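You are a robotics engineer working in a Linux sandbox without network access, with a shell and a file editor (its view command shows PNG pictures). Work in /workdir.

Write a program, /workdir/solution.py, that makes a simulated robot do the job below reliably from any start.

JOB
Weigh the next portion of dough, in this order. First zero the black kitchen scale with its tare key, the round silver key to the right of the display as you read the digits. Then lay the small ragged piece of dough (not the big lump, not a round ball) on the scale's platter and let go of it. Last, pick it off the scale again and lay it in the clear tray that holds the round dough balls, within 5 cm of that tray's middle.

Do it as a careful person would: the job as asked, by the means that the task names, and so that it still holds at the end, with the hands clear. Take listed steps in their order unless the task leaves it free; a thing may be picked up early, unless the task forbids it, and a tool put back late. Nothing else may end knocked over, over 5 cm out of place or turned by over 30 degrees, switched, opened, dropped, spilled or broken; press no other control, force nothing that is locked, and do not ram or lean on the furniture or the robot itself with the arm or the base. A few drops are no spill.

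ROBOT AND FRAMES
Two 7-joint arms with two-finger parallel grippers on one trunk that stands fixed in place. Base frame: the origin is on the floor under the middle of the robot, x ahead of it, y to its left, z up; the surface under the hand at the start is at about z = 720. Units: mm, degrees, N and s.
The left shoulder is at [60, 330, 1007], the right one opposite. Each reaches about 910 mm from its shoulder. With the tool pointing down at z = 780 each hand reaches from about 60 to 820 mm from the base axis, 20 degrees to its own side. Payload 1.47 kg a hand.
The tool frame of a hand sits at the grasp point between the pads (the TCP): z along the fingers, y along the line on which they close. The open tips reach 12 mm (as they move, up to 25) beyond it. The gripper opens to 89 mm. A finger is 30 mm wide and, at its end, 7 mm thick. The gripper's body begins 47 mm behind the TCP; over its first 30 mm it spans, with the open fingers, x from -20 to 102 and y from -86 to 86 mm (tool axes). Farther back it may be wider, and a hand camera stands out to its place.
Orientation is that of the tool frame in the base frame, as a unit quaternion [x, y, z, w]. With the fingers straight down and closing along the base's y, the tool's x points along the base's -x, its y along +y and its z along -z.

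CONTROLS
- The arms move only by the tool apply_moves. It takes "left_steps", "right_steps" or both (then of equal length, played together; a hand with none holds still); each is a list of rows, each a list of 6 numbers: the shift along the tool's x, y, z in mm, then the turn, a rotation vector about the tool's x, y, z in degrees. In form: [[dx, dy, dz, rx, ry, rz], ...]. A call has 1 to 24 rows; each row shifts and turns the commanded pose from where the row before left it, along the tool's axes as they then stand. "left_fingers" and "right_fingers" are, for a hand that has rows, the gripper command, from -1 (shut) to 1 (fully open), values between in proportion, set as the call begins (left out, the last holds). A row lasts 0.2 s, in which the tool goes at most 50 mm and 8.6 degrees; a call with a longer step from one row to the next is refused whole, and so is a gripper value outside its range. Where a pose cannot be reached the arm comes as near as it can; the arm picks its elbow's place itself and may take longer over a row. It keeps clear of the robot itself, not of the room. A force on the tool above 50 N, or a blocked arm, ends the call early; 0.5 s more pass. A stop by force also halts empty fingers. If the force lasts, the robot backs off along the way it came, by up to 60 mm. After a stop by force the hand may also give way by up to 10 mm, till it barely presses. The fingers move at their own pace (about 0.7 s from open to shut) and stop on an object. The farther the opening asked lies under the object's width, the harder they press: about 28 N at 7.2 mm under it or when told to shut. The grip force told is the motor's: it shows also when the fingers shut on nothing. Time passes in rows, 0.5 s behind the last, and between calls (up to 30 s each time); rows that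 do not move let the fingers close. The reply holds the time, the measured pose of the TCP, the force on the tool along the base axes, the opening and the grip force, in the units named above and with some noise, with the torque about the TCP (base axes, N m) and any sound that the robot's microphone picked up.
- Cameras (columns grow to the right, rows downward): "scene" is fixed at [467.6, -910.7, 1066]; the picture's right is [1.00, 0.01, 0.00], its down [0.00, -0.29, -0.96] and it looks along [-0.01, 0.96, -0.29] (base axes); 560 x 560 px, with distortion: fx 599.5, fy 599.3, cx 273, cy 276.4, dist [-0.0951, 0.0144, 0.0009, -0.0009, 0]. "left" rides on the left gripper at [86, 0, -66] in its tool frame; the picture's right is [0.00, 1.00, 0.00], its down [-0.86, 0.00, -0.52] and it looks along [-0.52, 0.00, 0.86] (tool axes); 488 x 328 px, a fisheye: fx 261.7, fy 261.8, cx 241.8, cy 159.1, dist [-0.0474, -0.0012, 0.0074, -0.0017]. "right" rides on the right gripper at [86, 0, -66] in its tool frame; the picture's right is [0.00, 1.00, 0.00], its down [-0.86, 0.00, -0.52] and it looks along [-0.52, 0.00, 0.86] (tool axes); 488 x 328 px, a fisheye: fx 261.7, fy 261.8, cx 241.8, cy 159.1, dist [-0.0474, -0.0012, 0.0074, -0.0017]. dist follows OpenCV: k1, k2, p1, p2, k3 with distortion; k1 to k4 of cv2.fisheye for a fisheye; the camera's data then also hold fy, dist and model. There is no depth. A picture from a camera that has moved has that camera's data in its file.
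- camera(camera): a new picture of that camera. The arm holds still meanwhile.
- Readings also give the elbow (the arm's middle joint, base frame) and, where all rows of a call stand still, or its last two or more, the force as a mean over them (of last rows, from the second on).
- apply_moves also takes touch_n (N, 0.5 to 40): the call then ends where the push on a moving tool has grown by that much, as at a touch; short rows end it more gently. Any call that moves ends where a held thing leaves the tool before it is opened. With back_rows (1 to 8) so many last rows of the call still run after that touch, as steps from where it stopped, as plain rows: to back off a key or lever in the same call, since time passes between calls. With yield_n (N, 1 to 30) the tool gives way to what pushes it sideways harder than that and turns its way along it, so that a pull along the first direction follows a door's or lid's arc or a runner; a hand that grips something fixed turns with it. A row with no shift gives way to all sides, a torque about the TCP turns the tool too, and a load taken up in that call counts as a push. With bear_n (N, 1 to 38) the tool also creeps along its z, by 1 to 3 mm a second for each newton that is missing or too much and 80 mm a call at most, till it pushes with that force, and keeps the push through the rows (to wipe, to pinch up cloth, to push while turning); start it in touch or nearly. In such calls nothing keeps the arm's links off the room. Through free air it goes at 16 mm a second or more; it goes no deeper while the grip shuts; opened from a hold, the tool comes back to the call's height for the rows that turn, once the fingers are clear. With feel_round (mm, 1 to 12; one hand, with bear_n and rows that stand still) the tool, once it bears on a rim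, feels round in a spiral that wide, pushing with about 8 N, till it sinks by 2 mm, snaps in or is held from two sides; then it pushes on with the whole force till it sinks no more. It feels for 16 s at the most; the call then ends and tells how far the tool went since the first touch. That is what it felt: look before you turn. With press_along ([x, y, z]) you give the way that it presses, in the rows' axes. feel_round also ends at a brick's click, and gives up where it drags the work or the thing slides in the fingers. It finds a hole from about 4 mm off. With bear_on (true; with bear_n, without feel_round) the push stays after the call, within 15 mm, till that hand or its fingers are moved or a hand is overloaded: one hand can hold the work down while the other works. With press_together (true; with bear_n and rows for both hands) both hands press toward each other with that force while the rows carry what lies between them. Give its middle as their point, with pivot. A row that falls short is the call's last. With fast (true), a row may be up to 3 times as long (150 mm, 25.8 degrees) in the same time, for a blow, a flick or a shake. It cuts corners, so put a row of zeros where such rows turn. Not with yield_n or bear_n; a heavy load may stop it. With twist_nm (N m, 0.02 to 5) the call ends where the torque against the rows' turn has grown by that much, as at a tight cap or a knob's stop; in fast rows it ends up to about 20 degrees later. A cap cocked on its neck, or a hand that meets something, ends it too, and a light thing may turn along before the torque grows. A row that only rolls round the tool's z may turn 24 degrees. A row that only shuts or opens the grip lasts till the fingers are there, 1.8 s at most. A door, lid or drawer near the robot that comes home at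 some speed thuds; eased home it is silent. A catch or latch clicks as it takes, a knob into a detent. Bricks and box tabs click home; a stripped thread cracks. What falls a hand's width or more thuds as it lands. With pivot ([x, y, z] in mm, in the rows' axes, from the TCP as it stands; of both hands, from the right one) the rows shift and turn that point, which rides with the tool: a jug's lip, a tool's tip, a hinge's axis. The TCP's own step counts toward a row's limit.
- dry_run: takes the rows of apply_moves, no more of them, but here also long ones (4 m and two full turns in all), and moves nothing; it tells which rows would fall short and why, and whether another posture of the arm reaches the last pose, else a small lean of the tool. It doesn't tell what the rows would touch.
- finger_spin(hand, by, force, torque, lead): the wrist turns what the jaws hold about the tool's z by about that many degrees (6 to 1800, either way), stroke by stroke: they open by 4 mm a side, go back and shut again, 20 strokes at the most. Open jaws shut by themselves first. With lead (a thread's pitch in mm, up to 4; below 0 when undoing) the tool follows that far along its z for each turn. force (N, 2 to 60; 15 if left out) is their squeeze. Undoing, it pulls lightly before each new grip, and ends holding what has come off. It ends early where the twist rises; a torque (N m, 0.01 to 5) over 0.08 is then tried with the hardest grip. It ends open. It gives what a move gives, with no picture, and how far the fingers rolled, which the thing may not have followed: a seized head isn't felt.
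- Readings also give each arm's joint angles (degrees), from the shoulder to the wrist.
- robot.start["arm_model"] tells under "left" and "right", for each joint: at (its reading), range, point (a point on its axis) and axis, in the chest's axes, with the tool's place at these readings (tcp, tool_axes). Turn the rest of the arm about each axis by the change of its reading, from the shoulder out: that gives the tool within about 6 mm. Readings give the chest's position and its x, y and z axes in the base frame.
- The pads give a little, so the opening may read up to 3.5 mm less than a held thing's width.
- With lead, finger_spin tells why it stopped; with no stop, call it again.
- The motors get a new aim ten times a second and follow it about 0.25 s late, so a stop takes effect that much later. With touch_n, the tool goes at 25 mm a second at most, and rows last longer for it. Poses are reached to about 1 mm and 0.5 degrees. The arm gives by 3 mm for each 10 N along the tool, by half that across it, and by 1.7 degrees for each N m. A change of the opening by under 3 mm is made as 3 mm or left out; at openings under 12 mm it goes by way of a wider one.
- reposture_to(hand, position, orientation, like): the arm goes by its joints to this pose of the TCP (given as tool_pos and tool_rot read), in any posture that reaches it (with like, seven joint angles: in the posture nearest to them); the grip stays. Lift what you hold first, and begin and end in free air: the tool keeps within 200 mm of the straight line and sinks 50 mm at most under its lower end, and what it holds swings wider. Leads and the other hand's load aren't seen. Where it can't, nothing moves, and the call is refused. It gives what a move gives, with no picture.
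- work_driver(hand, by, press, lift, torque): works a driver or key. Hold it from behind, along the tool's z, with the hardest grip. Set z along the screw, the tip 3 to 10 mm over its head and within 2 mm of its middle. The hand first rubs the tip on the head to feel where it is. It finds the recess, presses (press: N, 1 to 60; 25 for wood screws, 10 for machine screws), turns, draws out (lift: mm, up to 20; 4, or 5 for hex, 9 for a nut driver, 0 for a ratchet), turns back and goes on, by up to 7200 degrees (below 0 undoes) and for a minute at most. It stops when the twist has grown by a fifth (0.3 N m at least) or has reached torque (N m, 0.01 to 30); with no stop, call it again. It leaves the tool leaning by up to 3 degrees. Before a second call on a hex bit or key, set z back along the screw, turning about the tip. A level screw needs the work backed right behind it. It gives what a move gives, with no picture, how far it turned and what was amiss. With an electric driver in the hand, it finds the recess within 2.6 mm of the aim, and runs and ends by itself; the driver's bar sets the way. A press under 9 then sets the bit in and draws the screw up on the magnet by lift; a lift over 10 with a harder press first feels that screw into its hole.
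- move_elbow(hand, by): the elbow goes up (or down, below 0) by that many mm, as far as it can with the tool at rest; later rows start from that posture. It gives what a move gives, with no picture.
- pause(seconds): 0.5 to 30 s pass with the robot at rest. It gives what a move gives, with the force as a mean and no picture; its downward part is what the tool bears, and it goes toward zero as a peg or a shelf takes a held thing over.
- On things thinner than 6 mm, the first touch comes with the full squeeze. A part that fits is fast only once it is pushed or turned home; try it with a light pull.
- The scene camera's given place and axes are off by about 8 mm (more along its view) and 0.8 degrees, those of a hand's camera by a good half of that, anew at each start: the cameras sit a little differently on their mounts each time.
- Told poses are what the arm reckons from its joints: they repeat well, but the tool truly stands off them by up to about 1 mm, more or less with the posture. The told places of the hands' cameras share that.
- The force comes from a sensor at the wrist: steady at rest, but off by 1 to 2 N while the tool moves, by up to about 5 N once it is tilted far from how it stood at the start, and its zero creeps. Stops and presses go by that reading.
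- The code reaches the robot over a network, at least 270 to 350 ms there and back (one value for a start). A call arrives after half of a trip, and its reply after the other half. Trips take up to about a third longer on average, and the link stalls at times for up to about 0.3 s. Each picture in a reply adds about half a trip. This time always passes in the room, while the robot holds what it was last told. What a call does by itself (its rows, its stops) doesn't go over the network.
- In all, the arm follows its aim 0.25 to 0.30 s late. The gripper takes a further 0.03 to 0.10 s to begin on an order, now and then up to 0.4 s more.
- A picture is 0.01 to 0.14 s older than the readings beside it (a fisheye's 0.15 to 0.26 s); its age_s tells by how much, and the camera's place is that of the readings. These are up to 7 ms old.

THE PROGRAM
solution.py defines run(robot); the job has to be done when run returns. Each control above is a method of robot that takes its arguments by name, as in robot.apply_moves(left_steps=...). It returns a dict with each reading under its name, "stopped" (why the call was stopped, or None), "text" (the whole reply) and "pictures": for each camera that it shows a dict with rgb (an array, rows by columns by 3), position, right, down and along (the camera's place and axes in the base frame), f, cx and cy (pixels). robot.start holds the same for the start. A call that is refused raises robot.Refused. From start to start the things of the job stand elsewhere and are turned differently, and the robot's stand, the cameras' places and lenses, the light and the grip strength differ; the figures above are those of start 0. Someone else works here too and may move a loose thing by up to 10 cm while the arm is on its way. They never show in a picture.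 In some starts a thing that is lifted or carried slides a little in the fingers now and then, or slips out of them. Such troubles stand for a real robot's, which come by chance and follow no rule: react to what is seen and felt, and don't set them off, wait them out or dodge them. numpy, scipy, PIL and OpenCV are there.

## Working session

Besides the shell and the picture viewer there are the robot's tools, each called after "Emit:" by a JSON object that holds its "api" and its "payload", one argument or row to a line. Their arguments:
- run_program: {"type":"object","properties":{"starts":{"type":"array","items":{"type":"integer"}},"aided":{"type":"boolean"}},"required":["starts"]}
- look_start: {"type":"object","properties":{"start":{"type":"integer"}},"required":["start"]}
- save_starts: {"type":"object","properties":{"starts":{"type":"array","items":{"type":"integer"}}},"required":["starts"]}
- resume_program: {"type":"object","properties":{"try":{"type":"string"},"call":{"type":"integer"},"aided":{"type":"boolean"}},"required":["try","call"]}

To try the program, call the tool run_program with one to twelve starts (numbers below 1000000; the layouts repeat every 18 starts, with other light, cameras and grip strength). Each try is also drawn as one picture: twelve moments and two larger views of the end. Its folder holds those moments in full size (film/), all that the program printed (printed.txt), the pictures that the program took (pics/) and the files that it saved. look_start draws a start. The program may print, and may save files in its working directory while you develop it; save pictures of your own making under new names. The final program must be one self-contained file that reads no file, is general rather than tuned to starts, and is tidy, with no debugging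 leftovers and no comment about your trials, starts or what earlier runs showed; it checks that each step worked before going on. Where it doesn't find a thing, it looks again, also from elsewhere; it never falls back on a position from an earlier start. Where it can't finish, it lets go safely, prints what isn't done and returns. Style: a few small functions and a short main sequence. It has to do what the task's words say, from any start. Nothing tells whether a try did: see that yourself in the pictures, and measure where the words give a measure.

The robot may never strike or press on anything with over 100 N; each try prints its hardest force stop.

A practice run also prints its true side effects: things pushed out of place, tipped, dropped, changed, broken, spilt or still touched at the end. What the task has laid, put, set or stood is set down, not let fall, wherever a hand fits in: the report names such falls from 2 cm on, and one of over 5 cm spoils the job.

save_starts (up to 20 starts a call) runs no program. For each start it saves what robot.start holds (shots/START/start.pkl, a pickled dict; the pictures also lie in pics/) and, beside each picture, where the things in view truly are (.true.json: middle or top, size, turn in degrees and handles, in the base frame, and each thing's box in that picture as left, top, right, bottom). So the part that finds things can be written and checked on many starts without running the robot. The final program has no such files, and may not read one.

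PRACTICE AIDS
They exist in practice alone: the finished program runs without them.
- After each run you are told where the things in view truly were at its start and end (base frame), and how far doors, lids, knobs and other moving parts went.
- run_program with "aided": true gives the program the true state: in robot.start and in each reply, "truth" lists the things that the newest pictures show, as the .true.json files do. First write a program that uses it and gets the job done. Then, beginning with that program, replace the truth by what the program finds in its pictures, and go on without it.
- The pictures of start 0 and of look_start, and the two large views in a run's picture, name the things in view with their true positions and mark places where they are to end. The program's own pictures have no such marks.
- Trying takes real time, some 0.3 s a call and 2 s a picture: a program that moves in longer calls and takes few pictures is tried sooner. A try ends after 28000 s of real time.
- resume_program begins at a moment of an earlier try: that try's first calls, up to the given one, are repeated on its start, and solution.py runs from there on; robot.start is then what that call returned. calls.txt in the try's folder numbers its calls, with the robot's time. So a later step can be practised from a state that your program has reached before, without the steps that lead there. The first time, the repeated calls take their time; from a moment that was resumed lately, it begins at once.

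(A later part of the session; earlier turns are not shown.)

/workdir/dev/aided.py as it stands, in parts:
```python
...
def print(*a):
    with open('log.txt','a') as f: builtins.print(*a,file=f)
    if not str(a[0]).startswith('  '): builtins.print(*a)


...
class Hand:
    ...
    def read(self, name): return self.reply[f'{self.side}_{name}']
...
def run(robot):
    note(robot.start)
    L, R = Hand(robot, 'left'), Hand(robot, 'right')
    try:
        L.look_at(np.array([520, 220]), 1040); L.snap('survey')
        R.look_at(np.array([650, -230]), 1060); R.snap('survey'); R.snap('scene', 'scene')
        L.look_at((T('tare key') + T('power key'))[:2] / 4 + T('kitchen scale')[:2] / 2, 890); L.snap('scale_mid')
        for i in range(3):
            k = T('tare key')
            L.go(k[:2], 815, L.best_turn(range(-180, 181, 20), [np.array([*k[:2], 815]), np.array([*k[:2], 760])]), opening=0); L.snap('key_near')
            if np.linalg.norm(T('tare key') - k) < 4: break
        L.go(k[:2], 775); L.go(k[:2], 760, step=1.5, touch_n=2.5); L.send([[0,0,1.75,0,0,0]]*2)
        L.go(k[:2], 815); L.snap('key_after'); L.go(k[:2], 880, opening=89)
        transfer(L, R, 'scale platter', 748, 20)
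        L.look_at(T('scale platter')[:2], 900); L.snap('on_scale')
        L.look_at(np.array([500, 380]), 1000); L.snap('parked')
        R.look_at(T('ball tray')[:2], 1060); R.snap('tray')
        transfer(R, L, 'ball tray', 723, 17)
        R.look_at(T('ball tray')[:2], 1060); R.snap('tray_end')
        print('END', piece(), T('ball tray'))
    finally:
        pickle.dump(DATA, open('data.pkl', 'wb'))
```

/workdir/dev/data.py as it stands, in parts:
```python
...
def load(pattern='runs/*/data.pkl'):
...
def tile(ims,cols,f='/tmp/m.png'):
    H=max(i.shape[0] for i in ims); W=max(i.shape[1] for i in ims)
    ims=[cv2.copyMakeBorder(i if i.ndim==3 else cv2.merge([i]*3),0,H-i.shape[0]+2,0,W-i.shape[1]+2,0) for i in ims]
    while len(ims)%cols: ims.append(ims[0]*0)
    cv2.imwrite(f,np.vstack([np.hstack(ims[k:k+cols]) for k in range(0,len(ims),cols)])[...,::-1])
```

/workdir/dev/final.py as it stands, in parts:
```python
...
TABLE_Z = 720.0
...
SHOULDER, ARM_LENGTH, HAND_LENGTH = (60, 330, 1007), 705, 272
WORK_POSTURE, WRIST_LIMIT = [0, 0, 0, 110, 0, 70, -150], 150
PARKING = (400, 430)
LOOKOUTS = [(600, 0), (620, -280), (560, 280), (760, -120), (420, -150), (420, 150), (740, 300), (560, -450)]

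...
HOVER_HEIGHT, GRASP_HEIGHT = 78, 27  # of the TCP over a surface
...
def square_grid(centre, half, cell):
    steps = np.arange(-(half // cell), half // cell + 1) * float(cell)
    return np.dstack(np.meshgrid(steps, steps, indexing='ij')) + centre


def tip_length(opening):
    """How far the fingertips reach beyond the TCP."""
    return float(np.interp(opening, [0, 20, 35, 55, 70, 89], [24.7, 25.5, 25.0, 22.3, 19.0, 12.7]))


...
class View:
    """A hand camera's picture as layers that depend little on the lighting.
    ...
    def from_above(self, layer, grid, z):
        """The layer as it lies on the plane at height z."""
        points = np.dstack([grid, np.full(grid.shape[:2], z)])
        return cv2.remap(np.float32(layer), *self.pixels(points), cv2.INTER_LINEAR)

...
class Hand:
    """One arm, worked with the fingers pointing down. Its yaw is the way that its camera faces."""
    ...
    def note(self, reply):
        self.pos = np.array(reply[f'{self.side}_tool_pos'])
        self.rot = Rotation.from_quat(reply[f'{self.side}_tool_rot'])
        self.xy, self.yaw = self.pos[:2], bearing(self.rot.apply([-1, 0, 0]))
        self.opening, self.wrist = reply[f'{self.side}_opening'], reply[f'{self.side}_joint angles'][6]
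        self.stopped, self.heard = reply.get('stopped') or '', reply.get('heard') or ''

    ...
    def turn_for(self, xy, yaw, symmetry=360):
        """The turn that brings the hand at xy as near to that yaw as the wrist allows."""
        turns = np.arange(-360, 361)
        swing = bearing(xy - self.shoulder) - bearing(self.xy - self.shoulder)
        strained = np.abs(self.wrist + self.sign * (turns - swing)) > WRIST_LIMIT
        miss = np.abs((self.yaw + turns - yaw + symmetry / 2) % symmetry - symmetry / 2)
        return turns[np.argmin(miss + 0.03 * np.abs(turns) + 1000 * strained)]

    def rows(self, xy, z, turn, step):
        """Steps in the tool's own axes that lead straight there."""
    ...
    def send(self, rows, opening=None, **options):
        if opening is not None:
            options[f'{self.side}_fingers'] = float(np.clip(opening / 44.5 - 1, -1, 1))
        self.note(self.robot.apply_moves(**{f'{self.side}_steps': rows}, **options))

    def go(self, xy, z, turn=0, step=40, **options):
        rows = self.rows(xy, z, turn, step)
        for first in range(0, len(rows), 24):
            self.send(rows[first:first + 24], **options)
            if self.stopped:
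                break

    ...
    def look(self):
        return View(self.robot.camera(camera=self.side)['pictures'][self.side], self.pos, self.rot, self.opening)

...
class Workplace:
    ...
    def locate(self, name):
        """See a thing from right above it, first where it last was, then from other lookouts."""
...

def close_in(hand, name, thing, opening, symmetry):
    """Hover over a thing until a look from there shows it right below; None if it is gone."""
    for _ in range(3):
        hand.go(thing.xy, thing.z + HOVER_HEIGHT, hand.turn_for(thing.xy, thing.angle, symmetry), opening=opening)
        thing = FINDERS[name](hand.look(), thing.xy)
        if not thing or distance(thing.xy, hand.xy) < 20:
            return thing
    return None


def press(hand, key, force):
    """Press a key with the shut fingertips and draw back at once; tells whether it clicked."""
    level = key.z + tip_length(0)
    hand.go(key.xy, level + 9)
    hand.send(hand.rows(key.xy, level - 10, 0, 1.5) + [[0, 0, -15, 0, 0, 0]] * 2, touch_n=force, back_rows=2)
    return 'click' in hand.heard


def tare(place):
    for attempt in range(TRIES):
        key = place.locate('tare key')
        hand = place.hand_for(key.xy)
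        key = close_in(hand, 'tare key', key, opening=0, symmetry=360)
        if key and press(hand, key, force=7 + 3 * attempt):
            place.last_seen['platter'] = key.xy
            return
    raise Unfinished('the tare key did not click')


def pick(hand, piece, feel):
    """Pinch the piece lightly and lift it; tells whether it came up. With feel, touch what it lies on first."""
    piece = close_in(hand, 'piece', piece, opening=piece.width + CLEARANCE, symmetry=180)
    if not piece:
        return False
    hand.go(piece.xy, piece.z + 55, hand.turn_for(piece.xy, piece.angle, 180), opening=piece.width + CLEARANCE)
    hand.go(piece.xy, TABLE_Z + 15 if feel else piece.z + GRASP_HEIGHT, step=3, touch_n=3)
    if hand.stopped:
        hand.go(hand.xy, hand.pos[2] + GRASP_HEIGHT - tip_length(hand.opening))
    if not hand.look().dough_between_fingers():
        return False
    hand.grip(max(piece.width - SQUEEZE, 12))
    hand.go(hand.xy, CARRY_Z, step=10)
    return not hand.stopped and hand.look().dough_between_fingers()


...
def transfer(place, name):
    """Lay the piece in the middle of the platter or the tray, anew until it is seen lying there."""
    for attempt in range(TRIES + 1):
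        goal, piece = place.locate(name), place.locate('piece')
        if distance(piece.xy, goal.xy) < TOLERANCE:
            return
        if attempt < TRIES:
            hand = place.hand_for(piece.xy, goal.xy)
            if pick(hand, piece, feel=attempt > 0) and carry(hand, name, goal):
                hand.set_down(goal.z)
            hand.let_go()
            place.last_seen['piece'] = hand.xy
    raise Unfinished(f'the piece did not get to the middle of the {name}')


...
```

View /workdir/runs/012_start0/film.png

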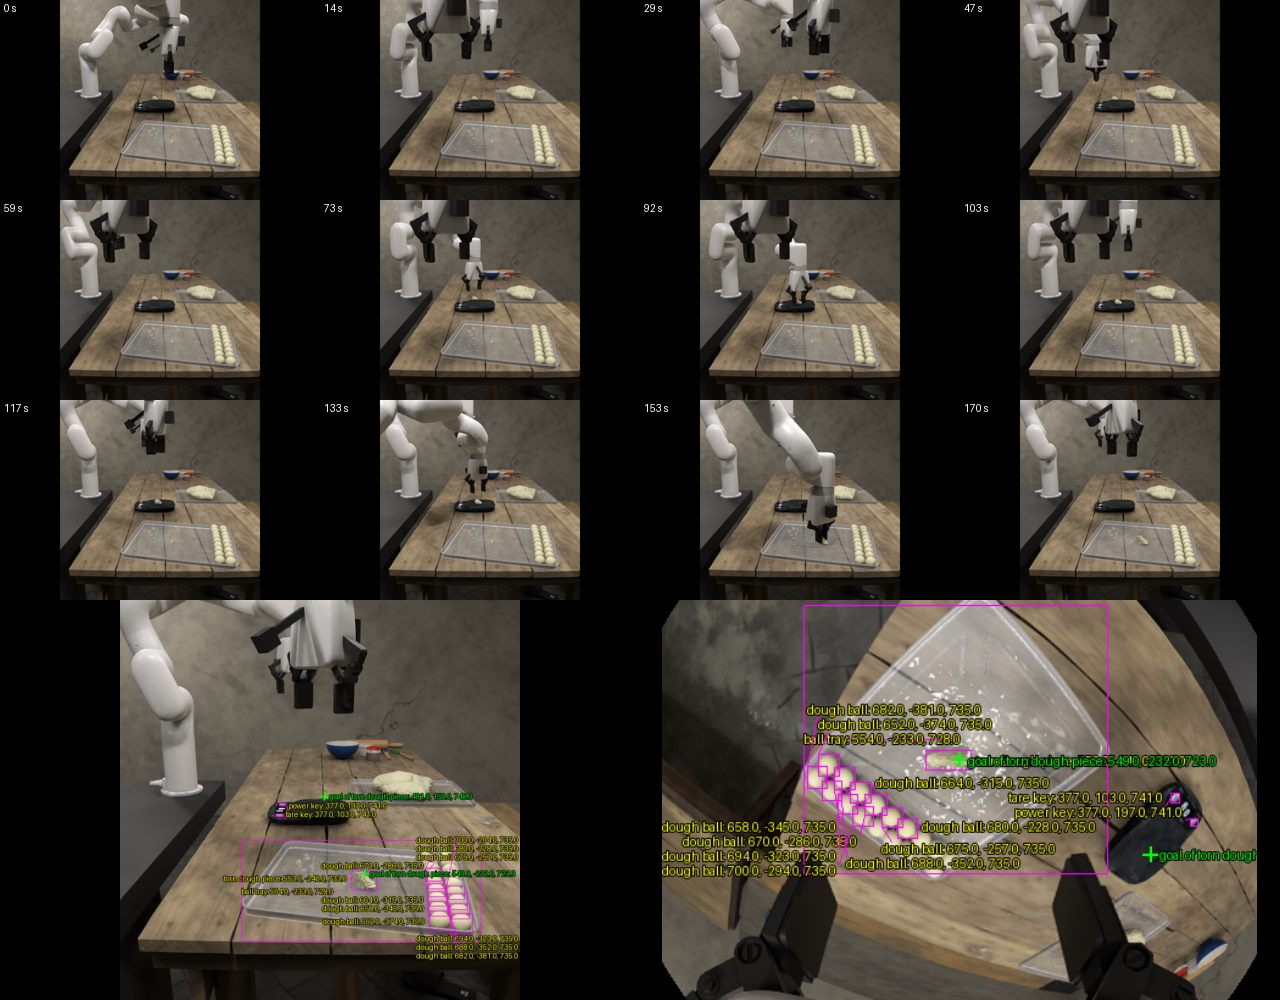

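```bash
cd /workdir; for s in 6 17; do echo == $s; grep -E "SEE|BETWEEN|click| 7[4-9][0-9]\.[0-9 ]*\]" runs/012_start$s/log.txt | cut -c1-130; done; grep -h -E " o (1|2)[0-9]\.[0-9]" runs/00[78]*/log.txt | awk '{for(i=1;i<=NF;i++) if($i=="o") print $(i+1)}' | sort | uniq -c
```

```text
== 6
  15.4   SEE #0 tare key near [600   0] -> None score 0.415
  30.5   SEE #1 tare key near [ 620 -280] -> None score 0.222
  36.0   SEE #2 tare key near [560 280] -> (array([375.,  98.]), 742.0, 0, 0.0) score 0.627
  39.5   SEE #3 tare key near [375.  98.] -> (array([376., 102.]), 742.0, 1, 0.0) score 1.004
  50.0   SEE #4 tare key near [376. 102.] -> (array([379., 104.]), 742.0, 1, 0.0) score 0.648
  52.7 l [378.1 104.5 776. ] yaw 12 o 0.0 Fz 0.2 j [35, 7, 0, 146, 0, 28, -133]  
  56.8 l [378.3 104.8 794.3] yaw 12 o 0.0 Fz 0.3 j [35, 4, 0, 146, 0, 30, -132] click 
  59.3   SEE #5 platter near [379. 104.] -> (array([480., 151.]), 748.0, 1, 0.0) score 0.787
  62.9   SEE #6 platter near [480. 151.] -> (array([481., 149.]), 748.0, 1, 0.0) score 1.034
  66.9   SEE #7 piece near [600   0] -> (array([444., 323.]), 720.0, 115, 32.3) score None
  70.3   SEE #8 piece near [444. 323.] -> (array([449., 321.]), 720.0, 125, 35.9) score None
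  74.6 l [449.2 320.8 799. ] yaw 125 o 67.6 Fz -0.1 j [7, 3, -6, 145, 1, 32, -54]  
  74.6   SEE #9 piece near [449. 321.] -> (array([448., 325.]), 720.0, 120, 31.2) score None
  77.2 l [447.5 324.3 774.5] yaw 120 o 62.7 Fz 0.0 j [6, 7, -6, 146, 2, 27, -60]  
  80.2 l [448.  325.6 747. ] yaw 120 o 62.7 Fz 0.1 j [6, 12, -5, 146, 3, 22, -62]  
  80.2   BETWEEN #10 0.35
  82.4 l [448.  325.6 747.1] yaw 120 o 22.8 Fz 0.4 j [6, 12, -5, 146, 3, 22, -62]  
  84.4 l [447.9 325.4 789.9] yaw 120 o 22.8 Fz 0.0 j [6, 4, -5, 146, 1, 30, -60]  
  84.4   BETWEEN #11 0.68
  87.8 l [480.1 149.9 790.1] yaw 120 o 22.8 Fz -0.1 j [20, 15, 4, 131, -2, 34, -35]  
  87.8   BETWEEN #12 0.71
  87.8   SEE #12 platter near [481. 149.] -> (array([480., 151.]), 748.0, 0, 0.0) score 0.59
  91.7 l [480.5 150.1 772.4] yaw 120 o 22.8 Fz 1.1 j [20, 17, 4, 132, -2, 31, -35]  stopped in row 8 (left hand): the force on the
  93.3 l [480.5 150.1 772.4] yaw 120 o 52.8 Fz 0.3 j [20, 17, 4, 132, -2, 31, -35]  
  99.1   SEE #13 platter near [481. 149.] -> (array([481., 150.]), 748.0, 1, 0.0) score 1.053
 101.5   SEE #14 piece near [481. 150.] -> (array([482., 145.]), 748.0, 125, 32.2) score None
 104.1   SEE #15 tray near [600   0] -> (array([ 564., -153.]), 723.0, 2, 0.0) score 0.17
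 119.7   SEE #16 tray near [ 564. -153.] -> (array([ 555., -159.]), 723.0, 2, 0.0) score 0.21
 135.4   SEE #17 piece near [482. 145.] -> (array([480., 145.]), 748.0, 120, 29.1) score None
 144.3   SEE #18 piece near [480. 145.] -> (array([491., 145.]), 748.0, 115, 28.2) score None
 150.2 r [491.  144.8 775.5] yaw 115 o 60.8 Fz 0.1 j [17, 57, 46, 79, -43, 62, 135]  
 150.2   BETWEEN #19 0.31
 153.1 r [491.2 145.  775.7] yaw 115 o 19.8 Fz 0.3 j [17, 57, 46, 79, -43, 62, 135]  
 154.5 r [491.  144.3 789.7] yaw 115 o 19.8 Fz -0.2 j [16, 56, 46, 79, -42, 63, 135]  
 154.5   BETWEEN #20 0.5
 159.2 r [ 554.6 -159.5  789. ] yaw 115 o 19.8 Fz -0.1 j [-29, 38, 53, 114, -41, 49, 111]  
 159.2   BETWEEN #21 0.43
 159.2   SEE #21 tray near [ 555. -159.] -> None score 0.134
 164.7 r [ 555.3 -158.9  749.6] yaw 115 o 19.8 Fz 0.6 j [-25, 42, 47, 113, -44, 45, 114]  stopped in row 16 (right hand): the forc
 166.2 r [ 555.3 -158.9  749.4] yaw 115 o 49.8 Fz -0.1 j [-25, 42, 47, 113, -44, 45, 114]  
 177.0   SEE #22 tray near [ 555. -159.] -> (array([ 558., -165.]), 723.0, 2, 0.0) score 0.217
 179.5   SEE #23 piece near [ 555. -160.] -> (array([ 550., -168.]), 723.0, 115, 27.0) score None
== 17
  10.7   SEE #0 tare key near [600   0] -> None score 0.464
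  24.5   SEE #1 tare key near [ 620 -280] -> None score 0.297
  30.3   SEE #2 tare key near [560 280] -> (array([374., 108.]), 742.0, 355, 0.0) score 0.65
  34.2   SEE #3 tare key near [374. 108.] -> (array([377., 100.]), 742.0, 0, 0.0) score 1.046
  44.2   SEE #4 tare key near [377. 100.] -> (array([383., 104.]), 742.0, 1, 0.0) score 0.657
  46.9 l [382.6 106.1 776. ] yaw 12 o 0.0 Fz 0.2 j [34, 8, 1, 145, 0, 28, -133]  
  50.9 l [383.2 104.2 794.7] yaw 12 o 0.0 Fz -0.1 j [34, 4, 1, 145, 0, 31, -132] click 
  53.1   SEE #5 platter near [383. 104.] -> (array([483., 147.]), 748.0, 0, 0.0) score 0.79
  56.6   SEE #6 platter near [483. 147.] -> (array([484., 147.]), 748.0, 0, 0.0) score 1.074
  60.4   SEE #7 piece near [600   0] -> (array([449., 323.]), 720.0, 115, 34.1) score None
  64.6   SEE #8 piece near [449. 323.] -> (array([452., 320.]), 720.0, 120, 34.6) score None
  68.5 l [452.1 320.3 796.7] yaw 120 o 66.8 Fz 0.7 j [7, 4, -6, 145, 1, 32, -60]  
  68.5   SEE #9 piece near [452. 320.] -> (array([449., 327.]), 720.0, 120, 30.6) score None
  70.7 l [447.9 327.4 775.6] yaw 120 o 62.8 Fz 0.3 j [7, 7, -6, 146, 2, 27, -61]  
  73.6 l [449.  326.2 746.3] yaw 120 o 62.8 Fz 0.5 j [6, 12, -5, 146, 3, 22, -62]  
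  73.6   BETWEEN #10 0.36
  75.5 l [449.  326.3 746.6] yaw 120 o 22.1 Fz 0.8 j [6, 12, -5, 146, 3, 22, -62]  
  77.5 l [449.5 325.8 790.2] yaw 120 o 22.1 Fz 0.1 j [7, 5, -6, 145, 1, 30, -60]  
  77.5   BETWEEN #11 0.7
  81.0 l [483.7 147.1 789.1] yaw 120 o 21.6 Fz 0.2 j [20, 15, 3, 130, -2, 34, -35]  
  81.0   BETWEEN #12 0.71
  81.0   SEE #12 platter near [484. 147.] -> (array([480., 151.]), 748.0, -1, 0.0) score 0.615
  84.5 l [483.5 147.1 773.1] yaw 120 o 22.1 Fz 0.8 j [20, 18, 3, 131, -2, 32, -35]  stopped in row 8 (left hand): the force on the
  85.7 l [483.5 147.2 773. ] yaw 120 o 52.0 Fz 0.3 j [20, 18, 3, 131, -2, 32, -35]  
  91.2   SEE #13 platter near [484. 147.] -> (array([484., 147.]), 748.0, 0, 0.0) score 1.087
  93.3   SEE #14 piece near [483. 148.] -> (array([488., 141.]), 748.0, 125, 32.0) score None
  96.7   SEE #15 tray near [600   0] -> (array([ 801., -264.]), 723.0, 160, 0.0) score 0.153
 112.8   SEE #16 tray near [ 801. -264.] -> (array([ 786., -204.]), 723.0, 70, 0.0) score 0.212
 115.2   SEE #17 tray near [ 786. -204.] -> (array([ 783., -207.]), 723.0, 70, 0.0) score 0.231
 122.3   SEE #18 piece near [488. 141.] -> (array([486., 140.]), 748.0, 125, 28.8) score None
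 130.0   SEE #19 piece near [486. 140.] -> (array([486., 146.]), 748.0, 120, 25.4) score None
 135.1 r [487.3 146.  775.2] yaw -60 o 56.9 Fz 0.1 j [34, 48, 20, 82, -19, 54, -61]  
 135.1   BETWEEN #20 0.3
 137.7 r [487.4 145.8 775.7] yaw -60 o 14.4 Fz 0.7 j [34, 48, 20, 82, -19, 54, -61]  
 139.0 r [487.5 145.8 789.4] yaw -60 o 13.9 Fz -0.1 j [33, 46, 20, 82, -18, 55, -62]  
 139.0   BETWEEN #21 0.51
 145.3 r [ 781.4 -208.5  788.4] yaw -60 o 13.7 Fz 0.6 j [2, 64, 16, 51, -16, 61, -104]  
 145.3   BETWEEN #22 0.46
 145.3   SEE #22 tray near [ 783. -207.] -> None score 0.12
 150.6 r [ 781.5 -208.3  749.9] yaw -60 o 13.9 Fz 1.4 j [2, 68, 16, 49, -17, 59, -104]  stopped in row 16 (right hand): the force 
 151.8 r [ 781.1 -208.4  749.5] yaw -60 o 43.9 Fz 0.3 j [2, 68, 16, 49, -17, 59, -104]  
 156.1   SEE #23 tray near [ 783. -207.] -> (array([ 783., -204.]), 723.0, 70, 0.0) score 0.245
 158.3   SEE #24 piece near [ 782. -209.] -> (array([ 783., -207.]), 723.0, 120, 21.9) score None
      8 17.0
      4 17.1
     23 17.2
      1 17.7
      2 19.6
      2 19.9
     18 20.0
      9 20.1
      4 20.4
      1 20.5
```

```bash
cd /workdir; sed -n 28,42p runs/012_start0/calls.txt; sed -n 54,66p runs/012_start0/calls.txt
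python3 - <<'E'
s=open('dev/final.py').read()
s+='''

def run(robot):
    h = Hand(robot, 'left')
    def show(r):
        t=[x for x in r.get('truth',[]) if 'torn' in x['name']]
        print(r['time_s'], r['left_tool_pos'], 'F', r['left_contact_force'], 'o', r['left_opening'], 'gf', r['left_grasp_force'], (r.get('stopped') or '')[:60], r.get('heard'), t and (t[0]['centre'], t[0].get('size')))
    n = h.note
    h.note = lambda r: (n(r), show(r))
    show(robot.start)
    h.go(h.xy, TABLE_Z + 20, step=3, touch_n=2)
    for i in range(3): h.note(robot.pause(seconds=1))
    print(robot.pause(seconds=1)['text'][:900])
'''
open('solution.py','w').write(s)
E
```

```text
28 69.5 s camera
29 73.2 s apply_moves
30 73.5 s camera
31 76.3 s apply_moves
32 79.1 s apply_moves
33 79.5 s camera
34 81.4 s apply_moves
35 83.3 s apply_moves
36 83.8 s camera
37 86.6 s apply_moves
38 87.0 s camera
39 90.2 s apply_moves
40 91.7 s apply_moves
41 93.5 s apply_moves
42 97.4 s apply_moves
54 124.5 s camera
55 127.8 s apply_moves
56 132.6 s apply_moves
57 133.0 s camera
58 135.7 s apply_moves
59 138.6 s apply_moves
60 139.0 s camera
61 140.7 s apply_moves
62 141.9 s apply_moves
63 142.3 s camera
64 147.3 s apply_moves
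65 147.7 s camera
66 152.5 s apply_moves
```

Emit:
{"api": "resume_program", "payload": {
  "try": "012_start0",
  "call": 37,
  "aided": true
}}

```text
start 0: the program ran to its end; ended at 97 s after 5 calls; force stops 0; side effects: dough piece is still touched; picture: runs/013_start0/film.png
truly, at the start (base frame, mm): tare key middle [377.0, 103.0, 741.0], slid to -0.0 (shut 0.0, open 2.0); torn dough piece middle [449.0, 322.0, 727.0]; scale platter top [481.0, 150.0, 748.0], turned -90.0 degrees; free part of the ball tray top [520.0, -226.0, 723.0], turned 79.0 degrees; ball tray middle [554.0, -233.0, 728.0], turned 79.0 degrees; dough lump middle [746.0, 405.0, 746.0]; power key middle [377.0, 197.0, 741.0], slid to -0.0 (shut 0.0, open 2.0); dough ball middle [689.0, -168.0, 735.0]; dough ball middle [693.0, -138.0, 735.0]; dough ball middle [685.0, -198.0, 735.0]; kitchen scale middle [451.0, 150.0, 734.0], turned -90.0 degrees; dough tray middle [753.0, 374.0, 728.0], turned 88.0 degrees; dough ball middle [680.0, -228.0, 735.0]; dough ball middle [675.0, -257.0, 735.0]; dough ball middle [722.0, -176.0, 735.0]; dough ball middle [728.0, -147.0, 735.0]
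truly, at the end (base frame, mm): tare key middle [377.0, 103.0, 741.0], slid to -0.0 (shut 0.0, open 2.0); torn dough piece middle [470.0, 152.0, 756.0]; scale platter top [481.0, 150.0, 747.0], turned -90.0 degrees; free part of the ball tray top [520.0, -226.0, 723.0], turned 79.0 degrees; kitchen scale middle [451.0, 150.0, 734.0], turned -90.0 degrees; power key middle [377.0, 197.0, 741.0], slid to -0.0 (shut 0.0, open 2.0); dough tray middle [753.0, 374.0, 728.0], turned 88.0 degrees; dough ball middle [693.0, -138.0, 735.0]; dough lump middle [746.0, 405.0, 746.0]; dough ball middle [689.0, -168.0, 735.0]; dough ball middle [728.0, -147.0, 735.0]; ball tray middle [554.0, -233.0, 728.0], turned 79.0 degrees; dough ball middle [652.0, -374.0, 735.0]; dough ball middle [658.0, -345.0, 735.0]; dough ball middle [685.0, -198.0, 735.0]; dough ball middle [722.0, -176.0, 735.0]
truly, parts that move: tare key slides from 0 (shut) to 2 (open) mm: -0 at the start, -0 to -0 on the way, -0 at the end; power key slides from 0 (shut) to 2 (open) mm: -0 at the start, -0 to -0 on the way, -0 at the end
86.6 [473.1, 148.0, 790.0] F [0.0, 0.1, -0.1] o 22.7 gf 0.0  None ([470.0, 152.0, 770.0], None)
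89.1 [473.3, 148.0, 773.3] F [-0.1, 0.0, 1.0] o 14.4 gf 2.1 stopped in row 8 (left hand): the force on the tool changed  None ([470.0, 152.0, 756.0], None)
91.0 [473.3, 148.0, 773.2] F [0.0, 0.0, 0.1] o 22.4 gf 0.0  None ([470.0, 152.0, 756.0], None)
93.0 [473.3, 148.0, 773.2] F [0.2, 0.0, 0.3] o 22.4 gf 0.6  None ([470.0, 152.0, 756.0], None)
94.9 [473.3, 148.0, 773.2] F [0.1, -0.1, 0.2] o 22.4 gf 0.1  None ([470.0, 152.0, 755.0], None)
time_s: 96.8
left_tool_pos: [473.3, 148.0, 773.2]
left_tool_rot: [0.866, -0.501, 0.0, -0.001]
left_contact_force: [0.1, 0.1, 0.0]
left_mean force: [0.07, 0.0, 0.17]
left_torque: [-0.01, 0.0, -0.01]
left_opening: 22.4
left_grasp_force: 0.1
left_joint angles: [22.9, 16.3, 0.9, 132.7, -0.8, 31.0, -35.8]
left_elbow: [182.0, 278.1, 1273.9]
right_tool_pos: [401.7, -429.1, 1038.8]
right_tool_rot: [0.391, 0.92, 0.0, -0.001]
right_contact_force: [0.1, -0.3, 0.4]
right_mean force: [-0.07, -0.16, 0.38]
right_torque: [0.05, 0.01, 0.0]
right_opening: 88.8
right_grasp_force: 0.1
right_joint angles: [-9.3, -24.1, -5.7, 128.4, -2.4, 75.6, -147.8]
right_elbow: [-11.9, -323.9, 1296.1]
chest position: [0.1, -0.1, 1006.9]
chest axes: [[1.0, 0.0, 0.0], [0.0, 1.0, 0.0], [0.0, 0.0, 1.0]]
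```

```bash
cd /workdir; cat > dev/exp.py <<'E'
import sys
s=open('dev/final.py').read()
side=sys.argv[1]
s+='''

def run(robot):
    h = Hand(robot, %r)
    def show(r):
        t=[x for x in r.get('truth',[]) if 'torn' in x['name']]
        S=h.side
        print(r['time_s'], r[S+'_tool_pos'][2], 'F', r[S+'_contact_force'][2], 'o', r[S+'_opening'], 'gf', r[S+'_grasp_force'], (r.get('stopped') or '')[:50], r.get('heard') or '', t and t[0]['centre'])
    n = h.note
    h.note = lambda r: (n(r), show(r))
    show(robot.start)
    wait = lambda s=0.5: h.note(robot.pause(seconds=s))
''' % side + ''.join('    '+l+'\n' for l in sys.stdin.read().split('\n'))
open('solution.py','w').write(s)
E
python3 dev/exp.py left <<'E'
for z in (782, 777, 775, 774, 773, 772, 771): h.go(h.xy, z, step=3)
wait(); wait()
h.go(h.xy, 790, step=5); wait()
h.go(h.xy, 740, step=3, touch_n=2); wait(); wait()
h.go(h.xy, 790, step=5); wait()
E
```

```text
(no output)
```

Emit:
{"api": "resume_program", "payload": {
  "try": "012_start0",
  "call": 37,
  "aided": true
}}

```text
start 0: the program ran to its end; ended at 109 s after 16 calls; force stops 0; side effects: dough piece is still touched; picture: runs/014_start0/film.png
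truly, at the start (base frame, mm): tare key middle [377.0, 103.0, 741.0], slid to -0.0 (shut 0.0, open 2.0); torn dough piece middle [449.0, 322.0, 727.0]; scale platter top [481.0, 150.0, 748.0], turned -90.0 degrees; free part of the ball tray top [520.0, -226.0, 723.0], turned 79.0 degrees; ball tray middle [554.0, -233.0, 728.0], turned 79.0 degrees; dough lump middle [746.0, 405.0, 746.0]; power key middle [377.0, 197.0, 741.0], slid to -0.0 (shut 0.0, open 2.0); dough ball middle [689.0, -168.0, 735.0]; dough ball middle [693.0, -138.0, 735.0]; dough ball middle [685.0, -198.0, 735.0]; kitchen scale middle [451.0, 150.0, 734.0], turned -90.0 degrees; dough tray middle [753.0, 374.0, 728.0], turned 88.0 degrees; dough ball middle [680.0, -228.0, 735.0]; dough ball middle [675.0, -257.0, 735.0]; dough ball middle [722.0, -176.0, 735.0]; dough ball middle [728.0, -147.0, 735.0]
truly, at the end (base frame, mm): tare key middle [378.0, 103.0, 741.0], slid to -0.0 (shut 0.0, open 2.0); torn dough piece middle [470.0, 153.0, 770.0]; scale platter top [481.0, 150.0, 748.0], turned -90.0 degrees; free part of the ball tray top [520.0, -226.0, 723.0], turned 79.0 degrees; kitchen scale middle [451.0, 150.0, 734.0], turned -90.0 degrees; power key middle [378.0, 197.0, 741.0], slid to -0.0 (shut 0.0, open 2.0); dough tray middle [753.0, 374.0, 728.0], turned 88.0 degrees; dough ball middle [693.0, -138.0, 735.0]; dough lump middle [746.0, 405.0, 746.0]; dough ball middle [689.0, -168.0, 735.0]; dough ball middle [728.0, -147.0, 735.0]; ball tray middle [554.0, -233.0, 728.0], turned 79.0 degrees; dough ball middle [652.0, -374.0, 735.0]; dough ball middle [658.0, -345.0, 735.0]; dough ball middle [685.0, -198.0, 735.0]; dough ball middle [722.0, -176.0, 735.0]
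truly, parts that move: tare key slides from 0 (shut) to 2 (open) mm: -0 at the start, -0 to -0 on the way, -0 at the end; power key slides from 0 (shut) to 2 (open) mm: -0 at the start, -0 to -0 on the way, -0 at the end
86.6 790.0 F -0.1 o 22.7 gf 0.0   [470.0, 152.0, 770.0]
88.1 781.9 F 0.0 o 22.7 gf 0.1   [471.0, 152.0, 762.0]
89.4 776.7 F -0.4 o 22.7 gf 0.2   [470.0, 153.0, 757.0]
90.5 775.7 F 0.0 o 22.7 gf 0.3   [470.0, 153.0, 756.0]
91.6 773.9 F 0.6 o 22.7 gf 0.5   [470.0, 153.0, 755.0]
92.8 773.1 F 0.6 o 22.7 gf 0.0   [470.0, 153.0, 755.0]
93.8 773.0 F 2.6 o 22.7 gf 0.9   [470.0, 153.0, 755.0]
95.2 773.1 F 9.6 o 22.7 gf 0.4   [471.0, 153.0, 755.0]
96.6 773.2 F 6.5 o 22.7 gf 0.0   [471.0, 153.0, 755.0]
98.0 773.2 F 6.5 o 22.7 gf 0.1   [471.0, 153.0, 755.0]
99.7 786.1 F -0.4 o 22.7 gf 0.3   [470.0, 153.0, 767.0]
101.0 786.6 F -0.3 o 22.7 gf 0.2   [470.0, 153.0, 768.0]
103.2 773.4 F 0.3 o 22.7 gf 0.0 stopped in row 6 (left hand): the force on the too  [470.0, 152.0, 755.0]
104.6 773.4 F 0.4 o 22.7 gf 0.2   [470.0, 152.0, 755.0]
106.0 773.4 F 0.3 o 22.7 gf 0.3   [470.0, 152.0, 755.0]
107.7 789.3 F -0.2 o 22.7 gf 0.1   [470.0, 153.0, 771.0]
109.0 789.1 F -0.2 o 22.7 gf 0.1   [470.0, 153.0, 770.0]
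```

```bash
cd /workdir; python3 dev/exp.py left <<'E'
ims=[h.look().picture['rgb']]
h.go(h.xy, 740, step=3, touch_n=2)
for i in range(3): ims.append(h.look().picture['rgb'])
wait(); ims.append(h.look().picture['rgb'])
h.go(h.xy, 790, step=5); ims.append(h.look().picture['rgb']); wait()
ims=[cv2.resize(i[130:320,140:350],None,fx=2,fy=2) for i in ims]
cv2.imwrite('seq.png',np.vstack([np.hstack(ims[:3]),np.hstack(ims[3:])])[...,::-1])
E
```

```text
(no output)
```

Emit:
{"api": "resume_program", "payload": {
  "try": "012_start0",
  "call": 37
}}

```text
start 0: the program ran to its end; ended at 97 s after 10 calls; force stops 0; side effects: dough piece is still touched; picture: runs/015_start0/film.png
truly, at the start (base frame, mm): tare key middle [377.0, 103.0, 741.0], slid to -0.0 (shut 0.0, open 2.0); torn dough piece middle [449.0, 322.0, 727.0]; scale platter top [481.0, 150.0, 748.0], turned -90.0 degrees; free part of the ball tray top [520.0, -226.0, 723.0], turned 79.0 degrees; ball tray middle [554.0, -233.0, 728.0], turned 79.0 degrees; dough lump middle [746.0, 405.0, 746.0]; power key middle [377.0, 197.0, 741.0], slid to -0.0 (shut 0.0, open 2.0); dough ball middle [689.0, -168.0, 735.0]; dough ball middle [693.0, -138.0, 735.0]; dough ball middle [685.0, -198.0, 735.0]; kitchen scale middle [451.0, 150.0, 734.0], turned -90.0 degrees; dough tray middle [753.0, 374.0, 728.0], turned 88.0 degrees; dough ball middle [680.0, -228.0, 735.0]; dough ball middle [675.0, -257.0, 735.0]; dough ball middle [722.0, -176.0, 735.0]; dough ball middle [728.0, -147.0, 735.0]
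truly, at the end (base frame, mm): tare key middle [378.0, 103.0, 741.0], slid to -0.0 (shut 0.0, open 2.0); torn dough piece middle [470.0, 152.0, 771.0]; scale platter top [481.0, 150.0, 748.0], turned -90.0 degrees; free part of the ball tray top [520.0, -226.0, 723.0], turned 79.0 degrees; kitchen scale middle [451.0, 150.0, 734.0], turned -90.0 degrees; power key middle [378.0, 197.0, 741.0], slid to -0.0 (shut 0.0, open 2.0); dough tray middle [753.0, 374.0, 728.0], turned 88.0 degrees; dough ball middle [693.0, -138.0, 735.0]; dough lump middle [746.0, 405.0, 746.0]; dough ball middle [689.0, -168.0, 735.0]; dough ball middle [728.0, -147.0, 735.0]; ball tray middle [554.0, -233.0, 728.0], turned 79.0 degrees; dough ball middle [652.0, -374.0, 735.0]; dough ball middle [658.0, -345.0, 735.0]; dough ball middle [685.0, -198.0, 735.0]; dough ball middle [722.0, -176.0, 735.0]
truly, parts that move: tare key slides from 0 (shut) to 2 (open) mm: -0 at the start, -0 to -0 on the way, -0 at the end; power key slides from 0 (shut) to 2 (open) mm: -0 at the start, -0 to -0 on the way, -0 at the end
86.6 790.0 F -0.1 o 22.7 gf 0.0   []
89.6 773.2 F 1.0 o 22.7 gf 0.1 stopped in row 8 (left hand): the force on the too  []
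92.7 773.3 F 0.5 o 22.7 gf 0.1   []
95.0 790.2 F -0.4 o 22.7 gf 0.4   []
96.8 790.0 F -0.4 o 22.7 gf 0.0   []
```

```bash
cd /workdir; cat > dev/d2.py <<'E'
import pickle,cv2,numpy as np,sys,glob
sys.path.insert(0,'/workdir/dev')
from data import tile
def load2(run):
    D=pickle.load(open(f'/workdir/runs/{run}/data2.pkl','rb'))
    for d in D: d['pic']['rgb']=cv2.imdecode(d['pic']['png'],1); d['run']=run
    return D
if __name__=='__main__':
    ims=[]
    for a in sys.argv[2:]:
        run,idx=a.split(':'); D=load2(run)
        for i in idx.split(','):
            d=D[int(i)]; im=d['pic']['rgb'].copy(); cv2.putText(im,f"{run} #{i} {d['tag']}",(60,14),0,.45,(255,255,0),1); ims.append(im)
    tile(ims,int(sys.argv[1]))
E
python3 - <<'E'
import sys; sys.path.insert(0,'dev')
from data import *; from final import *
A=[d for d in load('runs/008_start[1234]/data.pkl') if d['tag'] in('key_near','key_after','laid') and d['side']=='left']
ims=[]
for d in A:
    v=View(d['pic'],d['pos'],Rotation.from_quat(d['quat']),d['opening']); T=d['truth']
    c=(np.array(T['tare key']['centre'])+T['power key']['centre'])[:2]/2
    g=square_grid(c,62,0.4)[::-1,::-1][70:240]
    im=np.uint8(np.dstack([v.from_above(d['pic']['rgb'][...,k],g,741) for k in range(3)])).copy()
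    cv2.putText(im,d['run'][4:]+' '+d['tag'],(4,14),0,.5,(255,255,0),1); ims.append(im)
tile(ims,3)
E
```

```text
(no output)
```

View /tmp/m.png

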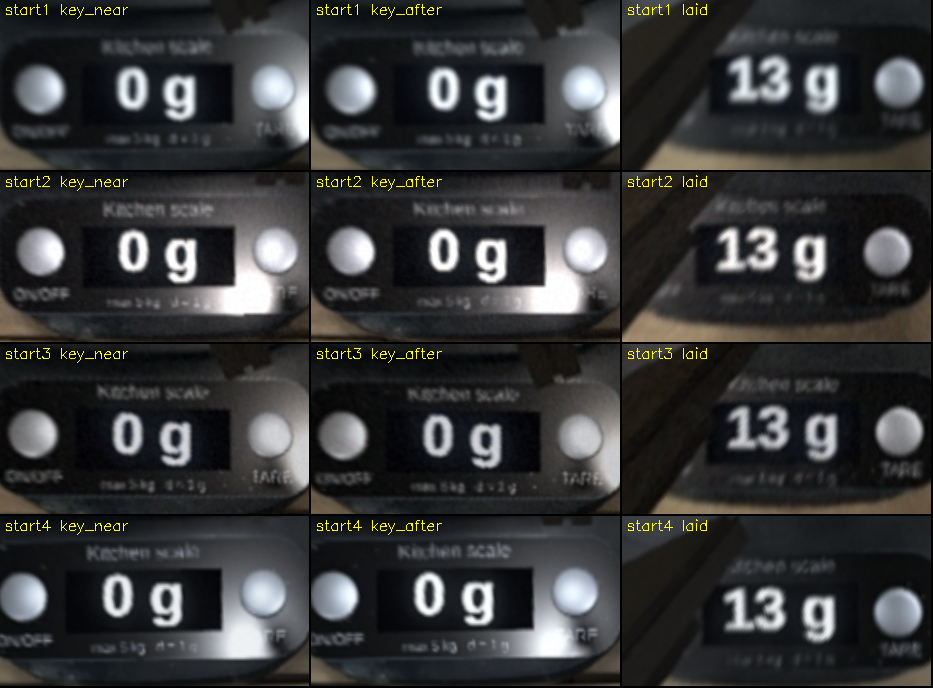

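```bash
cd /workdir; python3 - <<'E'
s=open('dev/final.py').read()
def rep(a,b):
    global s
    assert s.count(a)==1,(s.count(a),a); s=s.replace(a,b)
rep("WORK_POSTURE, WRIST_LIMIT = [0, 0, 0, 110, 0, 70, -150], 150","WORK_POSTURE, WRIST_RANGE = [0, 0, 0, 110, 0, 70, -150], (-150, 60)")
rep("LOOKOUTS = [(600, 0), (620, -280), (560, 280), (760, -120), (420, -150), (420, 150), (740, 300), (560, -450)]",
    "LOOKOUTS = [(490, 140), (620, -240), (420, 330), (420, -120), (750, -100), (400, 60), (700, 300), (560, -450)]")
rep("""        strained = np.abs(self.wrist + self.sign * (turns - swing)) > WRIST_LIMIT
        miss = np.abs((self.yaw + turns - yaw + symmetry / 2) % symmetry - symmetry / 2)
        return turns[np.argmin(miss + 0.03 * np.abs(turns) + 1000 * strained)]""",
"""        wrist = self.wrist + self.sign * (turns - swing)
        turns = turns[(wrist > WRIST_RANGE[0]) & (wrist < WRIST_RANGE[1])]
        miss = np.abs((self.yaw + turns - yaw + symmetry / 2) % symmetry - symmetry / 2)
        return turns[np.argmin(miss + 0.05 * np.abs(turns))]""")
rep('''def close_in(hand, name, thing, opening, symmetry):
    """Hover over a thing until a look from there shows it right below; None if it is gone."""
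    for _ in range(3):
        hand.go(thing.xy, thing.z + HOVER_HEIGHT, hand.turn_for(thing.xy, thing.angle, symmetry), opening=opening)
''','''def close_in(hand, name, thing, height, opening, symmetry):
    """Hover over a thing until a look from there shows it right below; None if it is gone."""
    for _ in range(3):
        hand.go(thing.xy, thing.z + height, hand.turn_for(thing.xy, thing.angle, symmetry), opening=opening)
''')
rep('''def press(hand, key, force):
    """Press a key with the shut fingertips and draw back at once; tells whether it clicked."""
    level = key.z + tip_length(0)
    hand.go(key.xy, level + 9)
    hand.send(hand.rows(key.xy, level - 10, 0, 1.5) + [[0, 0, -15, 0, 0, 0]] * 2, touch_n=force, back_rows=2)
    return 'click' in hand.heard
''','''def press(hand, key, depth):
    """Press a key with the shut fingertips, the arm's give making the force; tells whether it clicked."""
    level = key.z + tip_length(0)
    hand.go(key.xy, level + 9)
    hand.go(key.xy, level - depth, step=2, touch_n=20)
    clicked = 'click' in hand.heard
    hand.go(key.xy, key.z + HOVER_HEIGHT)
    return clicked
''')
rep('''        key = close_in(hand, 'tare key', key, opening=0, symmetry=360)
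        if key and press(hand, key, force=7 + 3 * attempt):
            place.last_seen['platter'] = key.xy
            return''','''        key = close_in(hand, 'tare key', key, height=110, opening=0, symmetry=360)
        if key and press(hand, key, depth=4.5 + attempt):
            return''')
rep("close_in(hand, 'piece', piece, opening=","close_in(hand, 'piece', piece, HOVER_HEIGHT, opening=")
rep("goal, piece = place.locate(name), place.locate('piece')","piece, goal = place.locate('piece'), place.locate(name)")
open('dev/final.py','w').write(s)
E
cat > dev/sum.py <<'E'
import sys,glob,re
for f in sorted(glob.glob(f'/workdir/runs/{sys.argv[1]}*/log.txt')):
    L=open(f).read().split('\n'); out=[]; last=None
    for l in L:
        m=re.search(r'SEE #(\d+) (\w+).*-> (.*) score (\S+)',l)
        if m:
            r=m[3]; n=m[2][:2]
            out.append(f"{m[1]}{n}:"+('None' if r=='None' else '')+(m[4] if m[4]!='None' else '')+(r.split(',')[-1].strip(' )') if n=='pi' and r!='None' else ''))
        elif 'BETWEEN' in l: out.append('b'+l.split()[-1]+f'/o{last}')
        else:
            m=re.search(r' o (\S+) Fz (\S+) j \[.*?\] ?(.*)',l)
            if m:
                last=m[1]; e=m[3].strip()
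                if e: out.append('<'+('touch '+l.split(']')[0].split()[-1][:5]+' o'+last if 'changed by' in e else e[:70]+' F'+m[2])+'>')
    print(f.split('/')[-2],' '.join(out))
E
cat dev/final.py dev/shim.py > solution.py; python3 -c "import solution"
```

```text
(no output)
```

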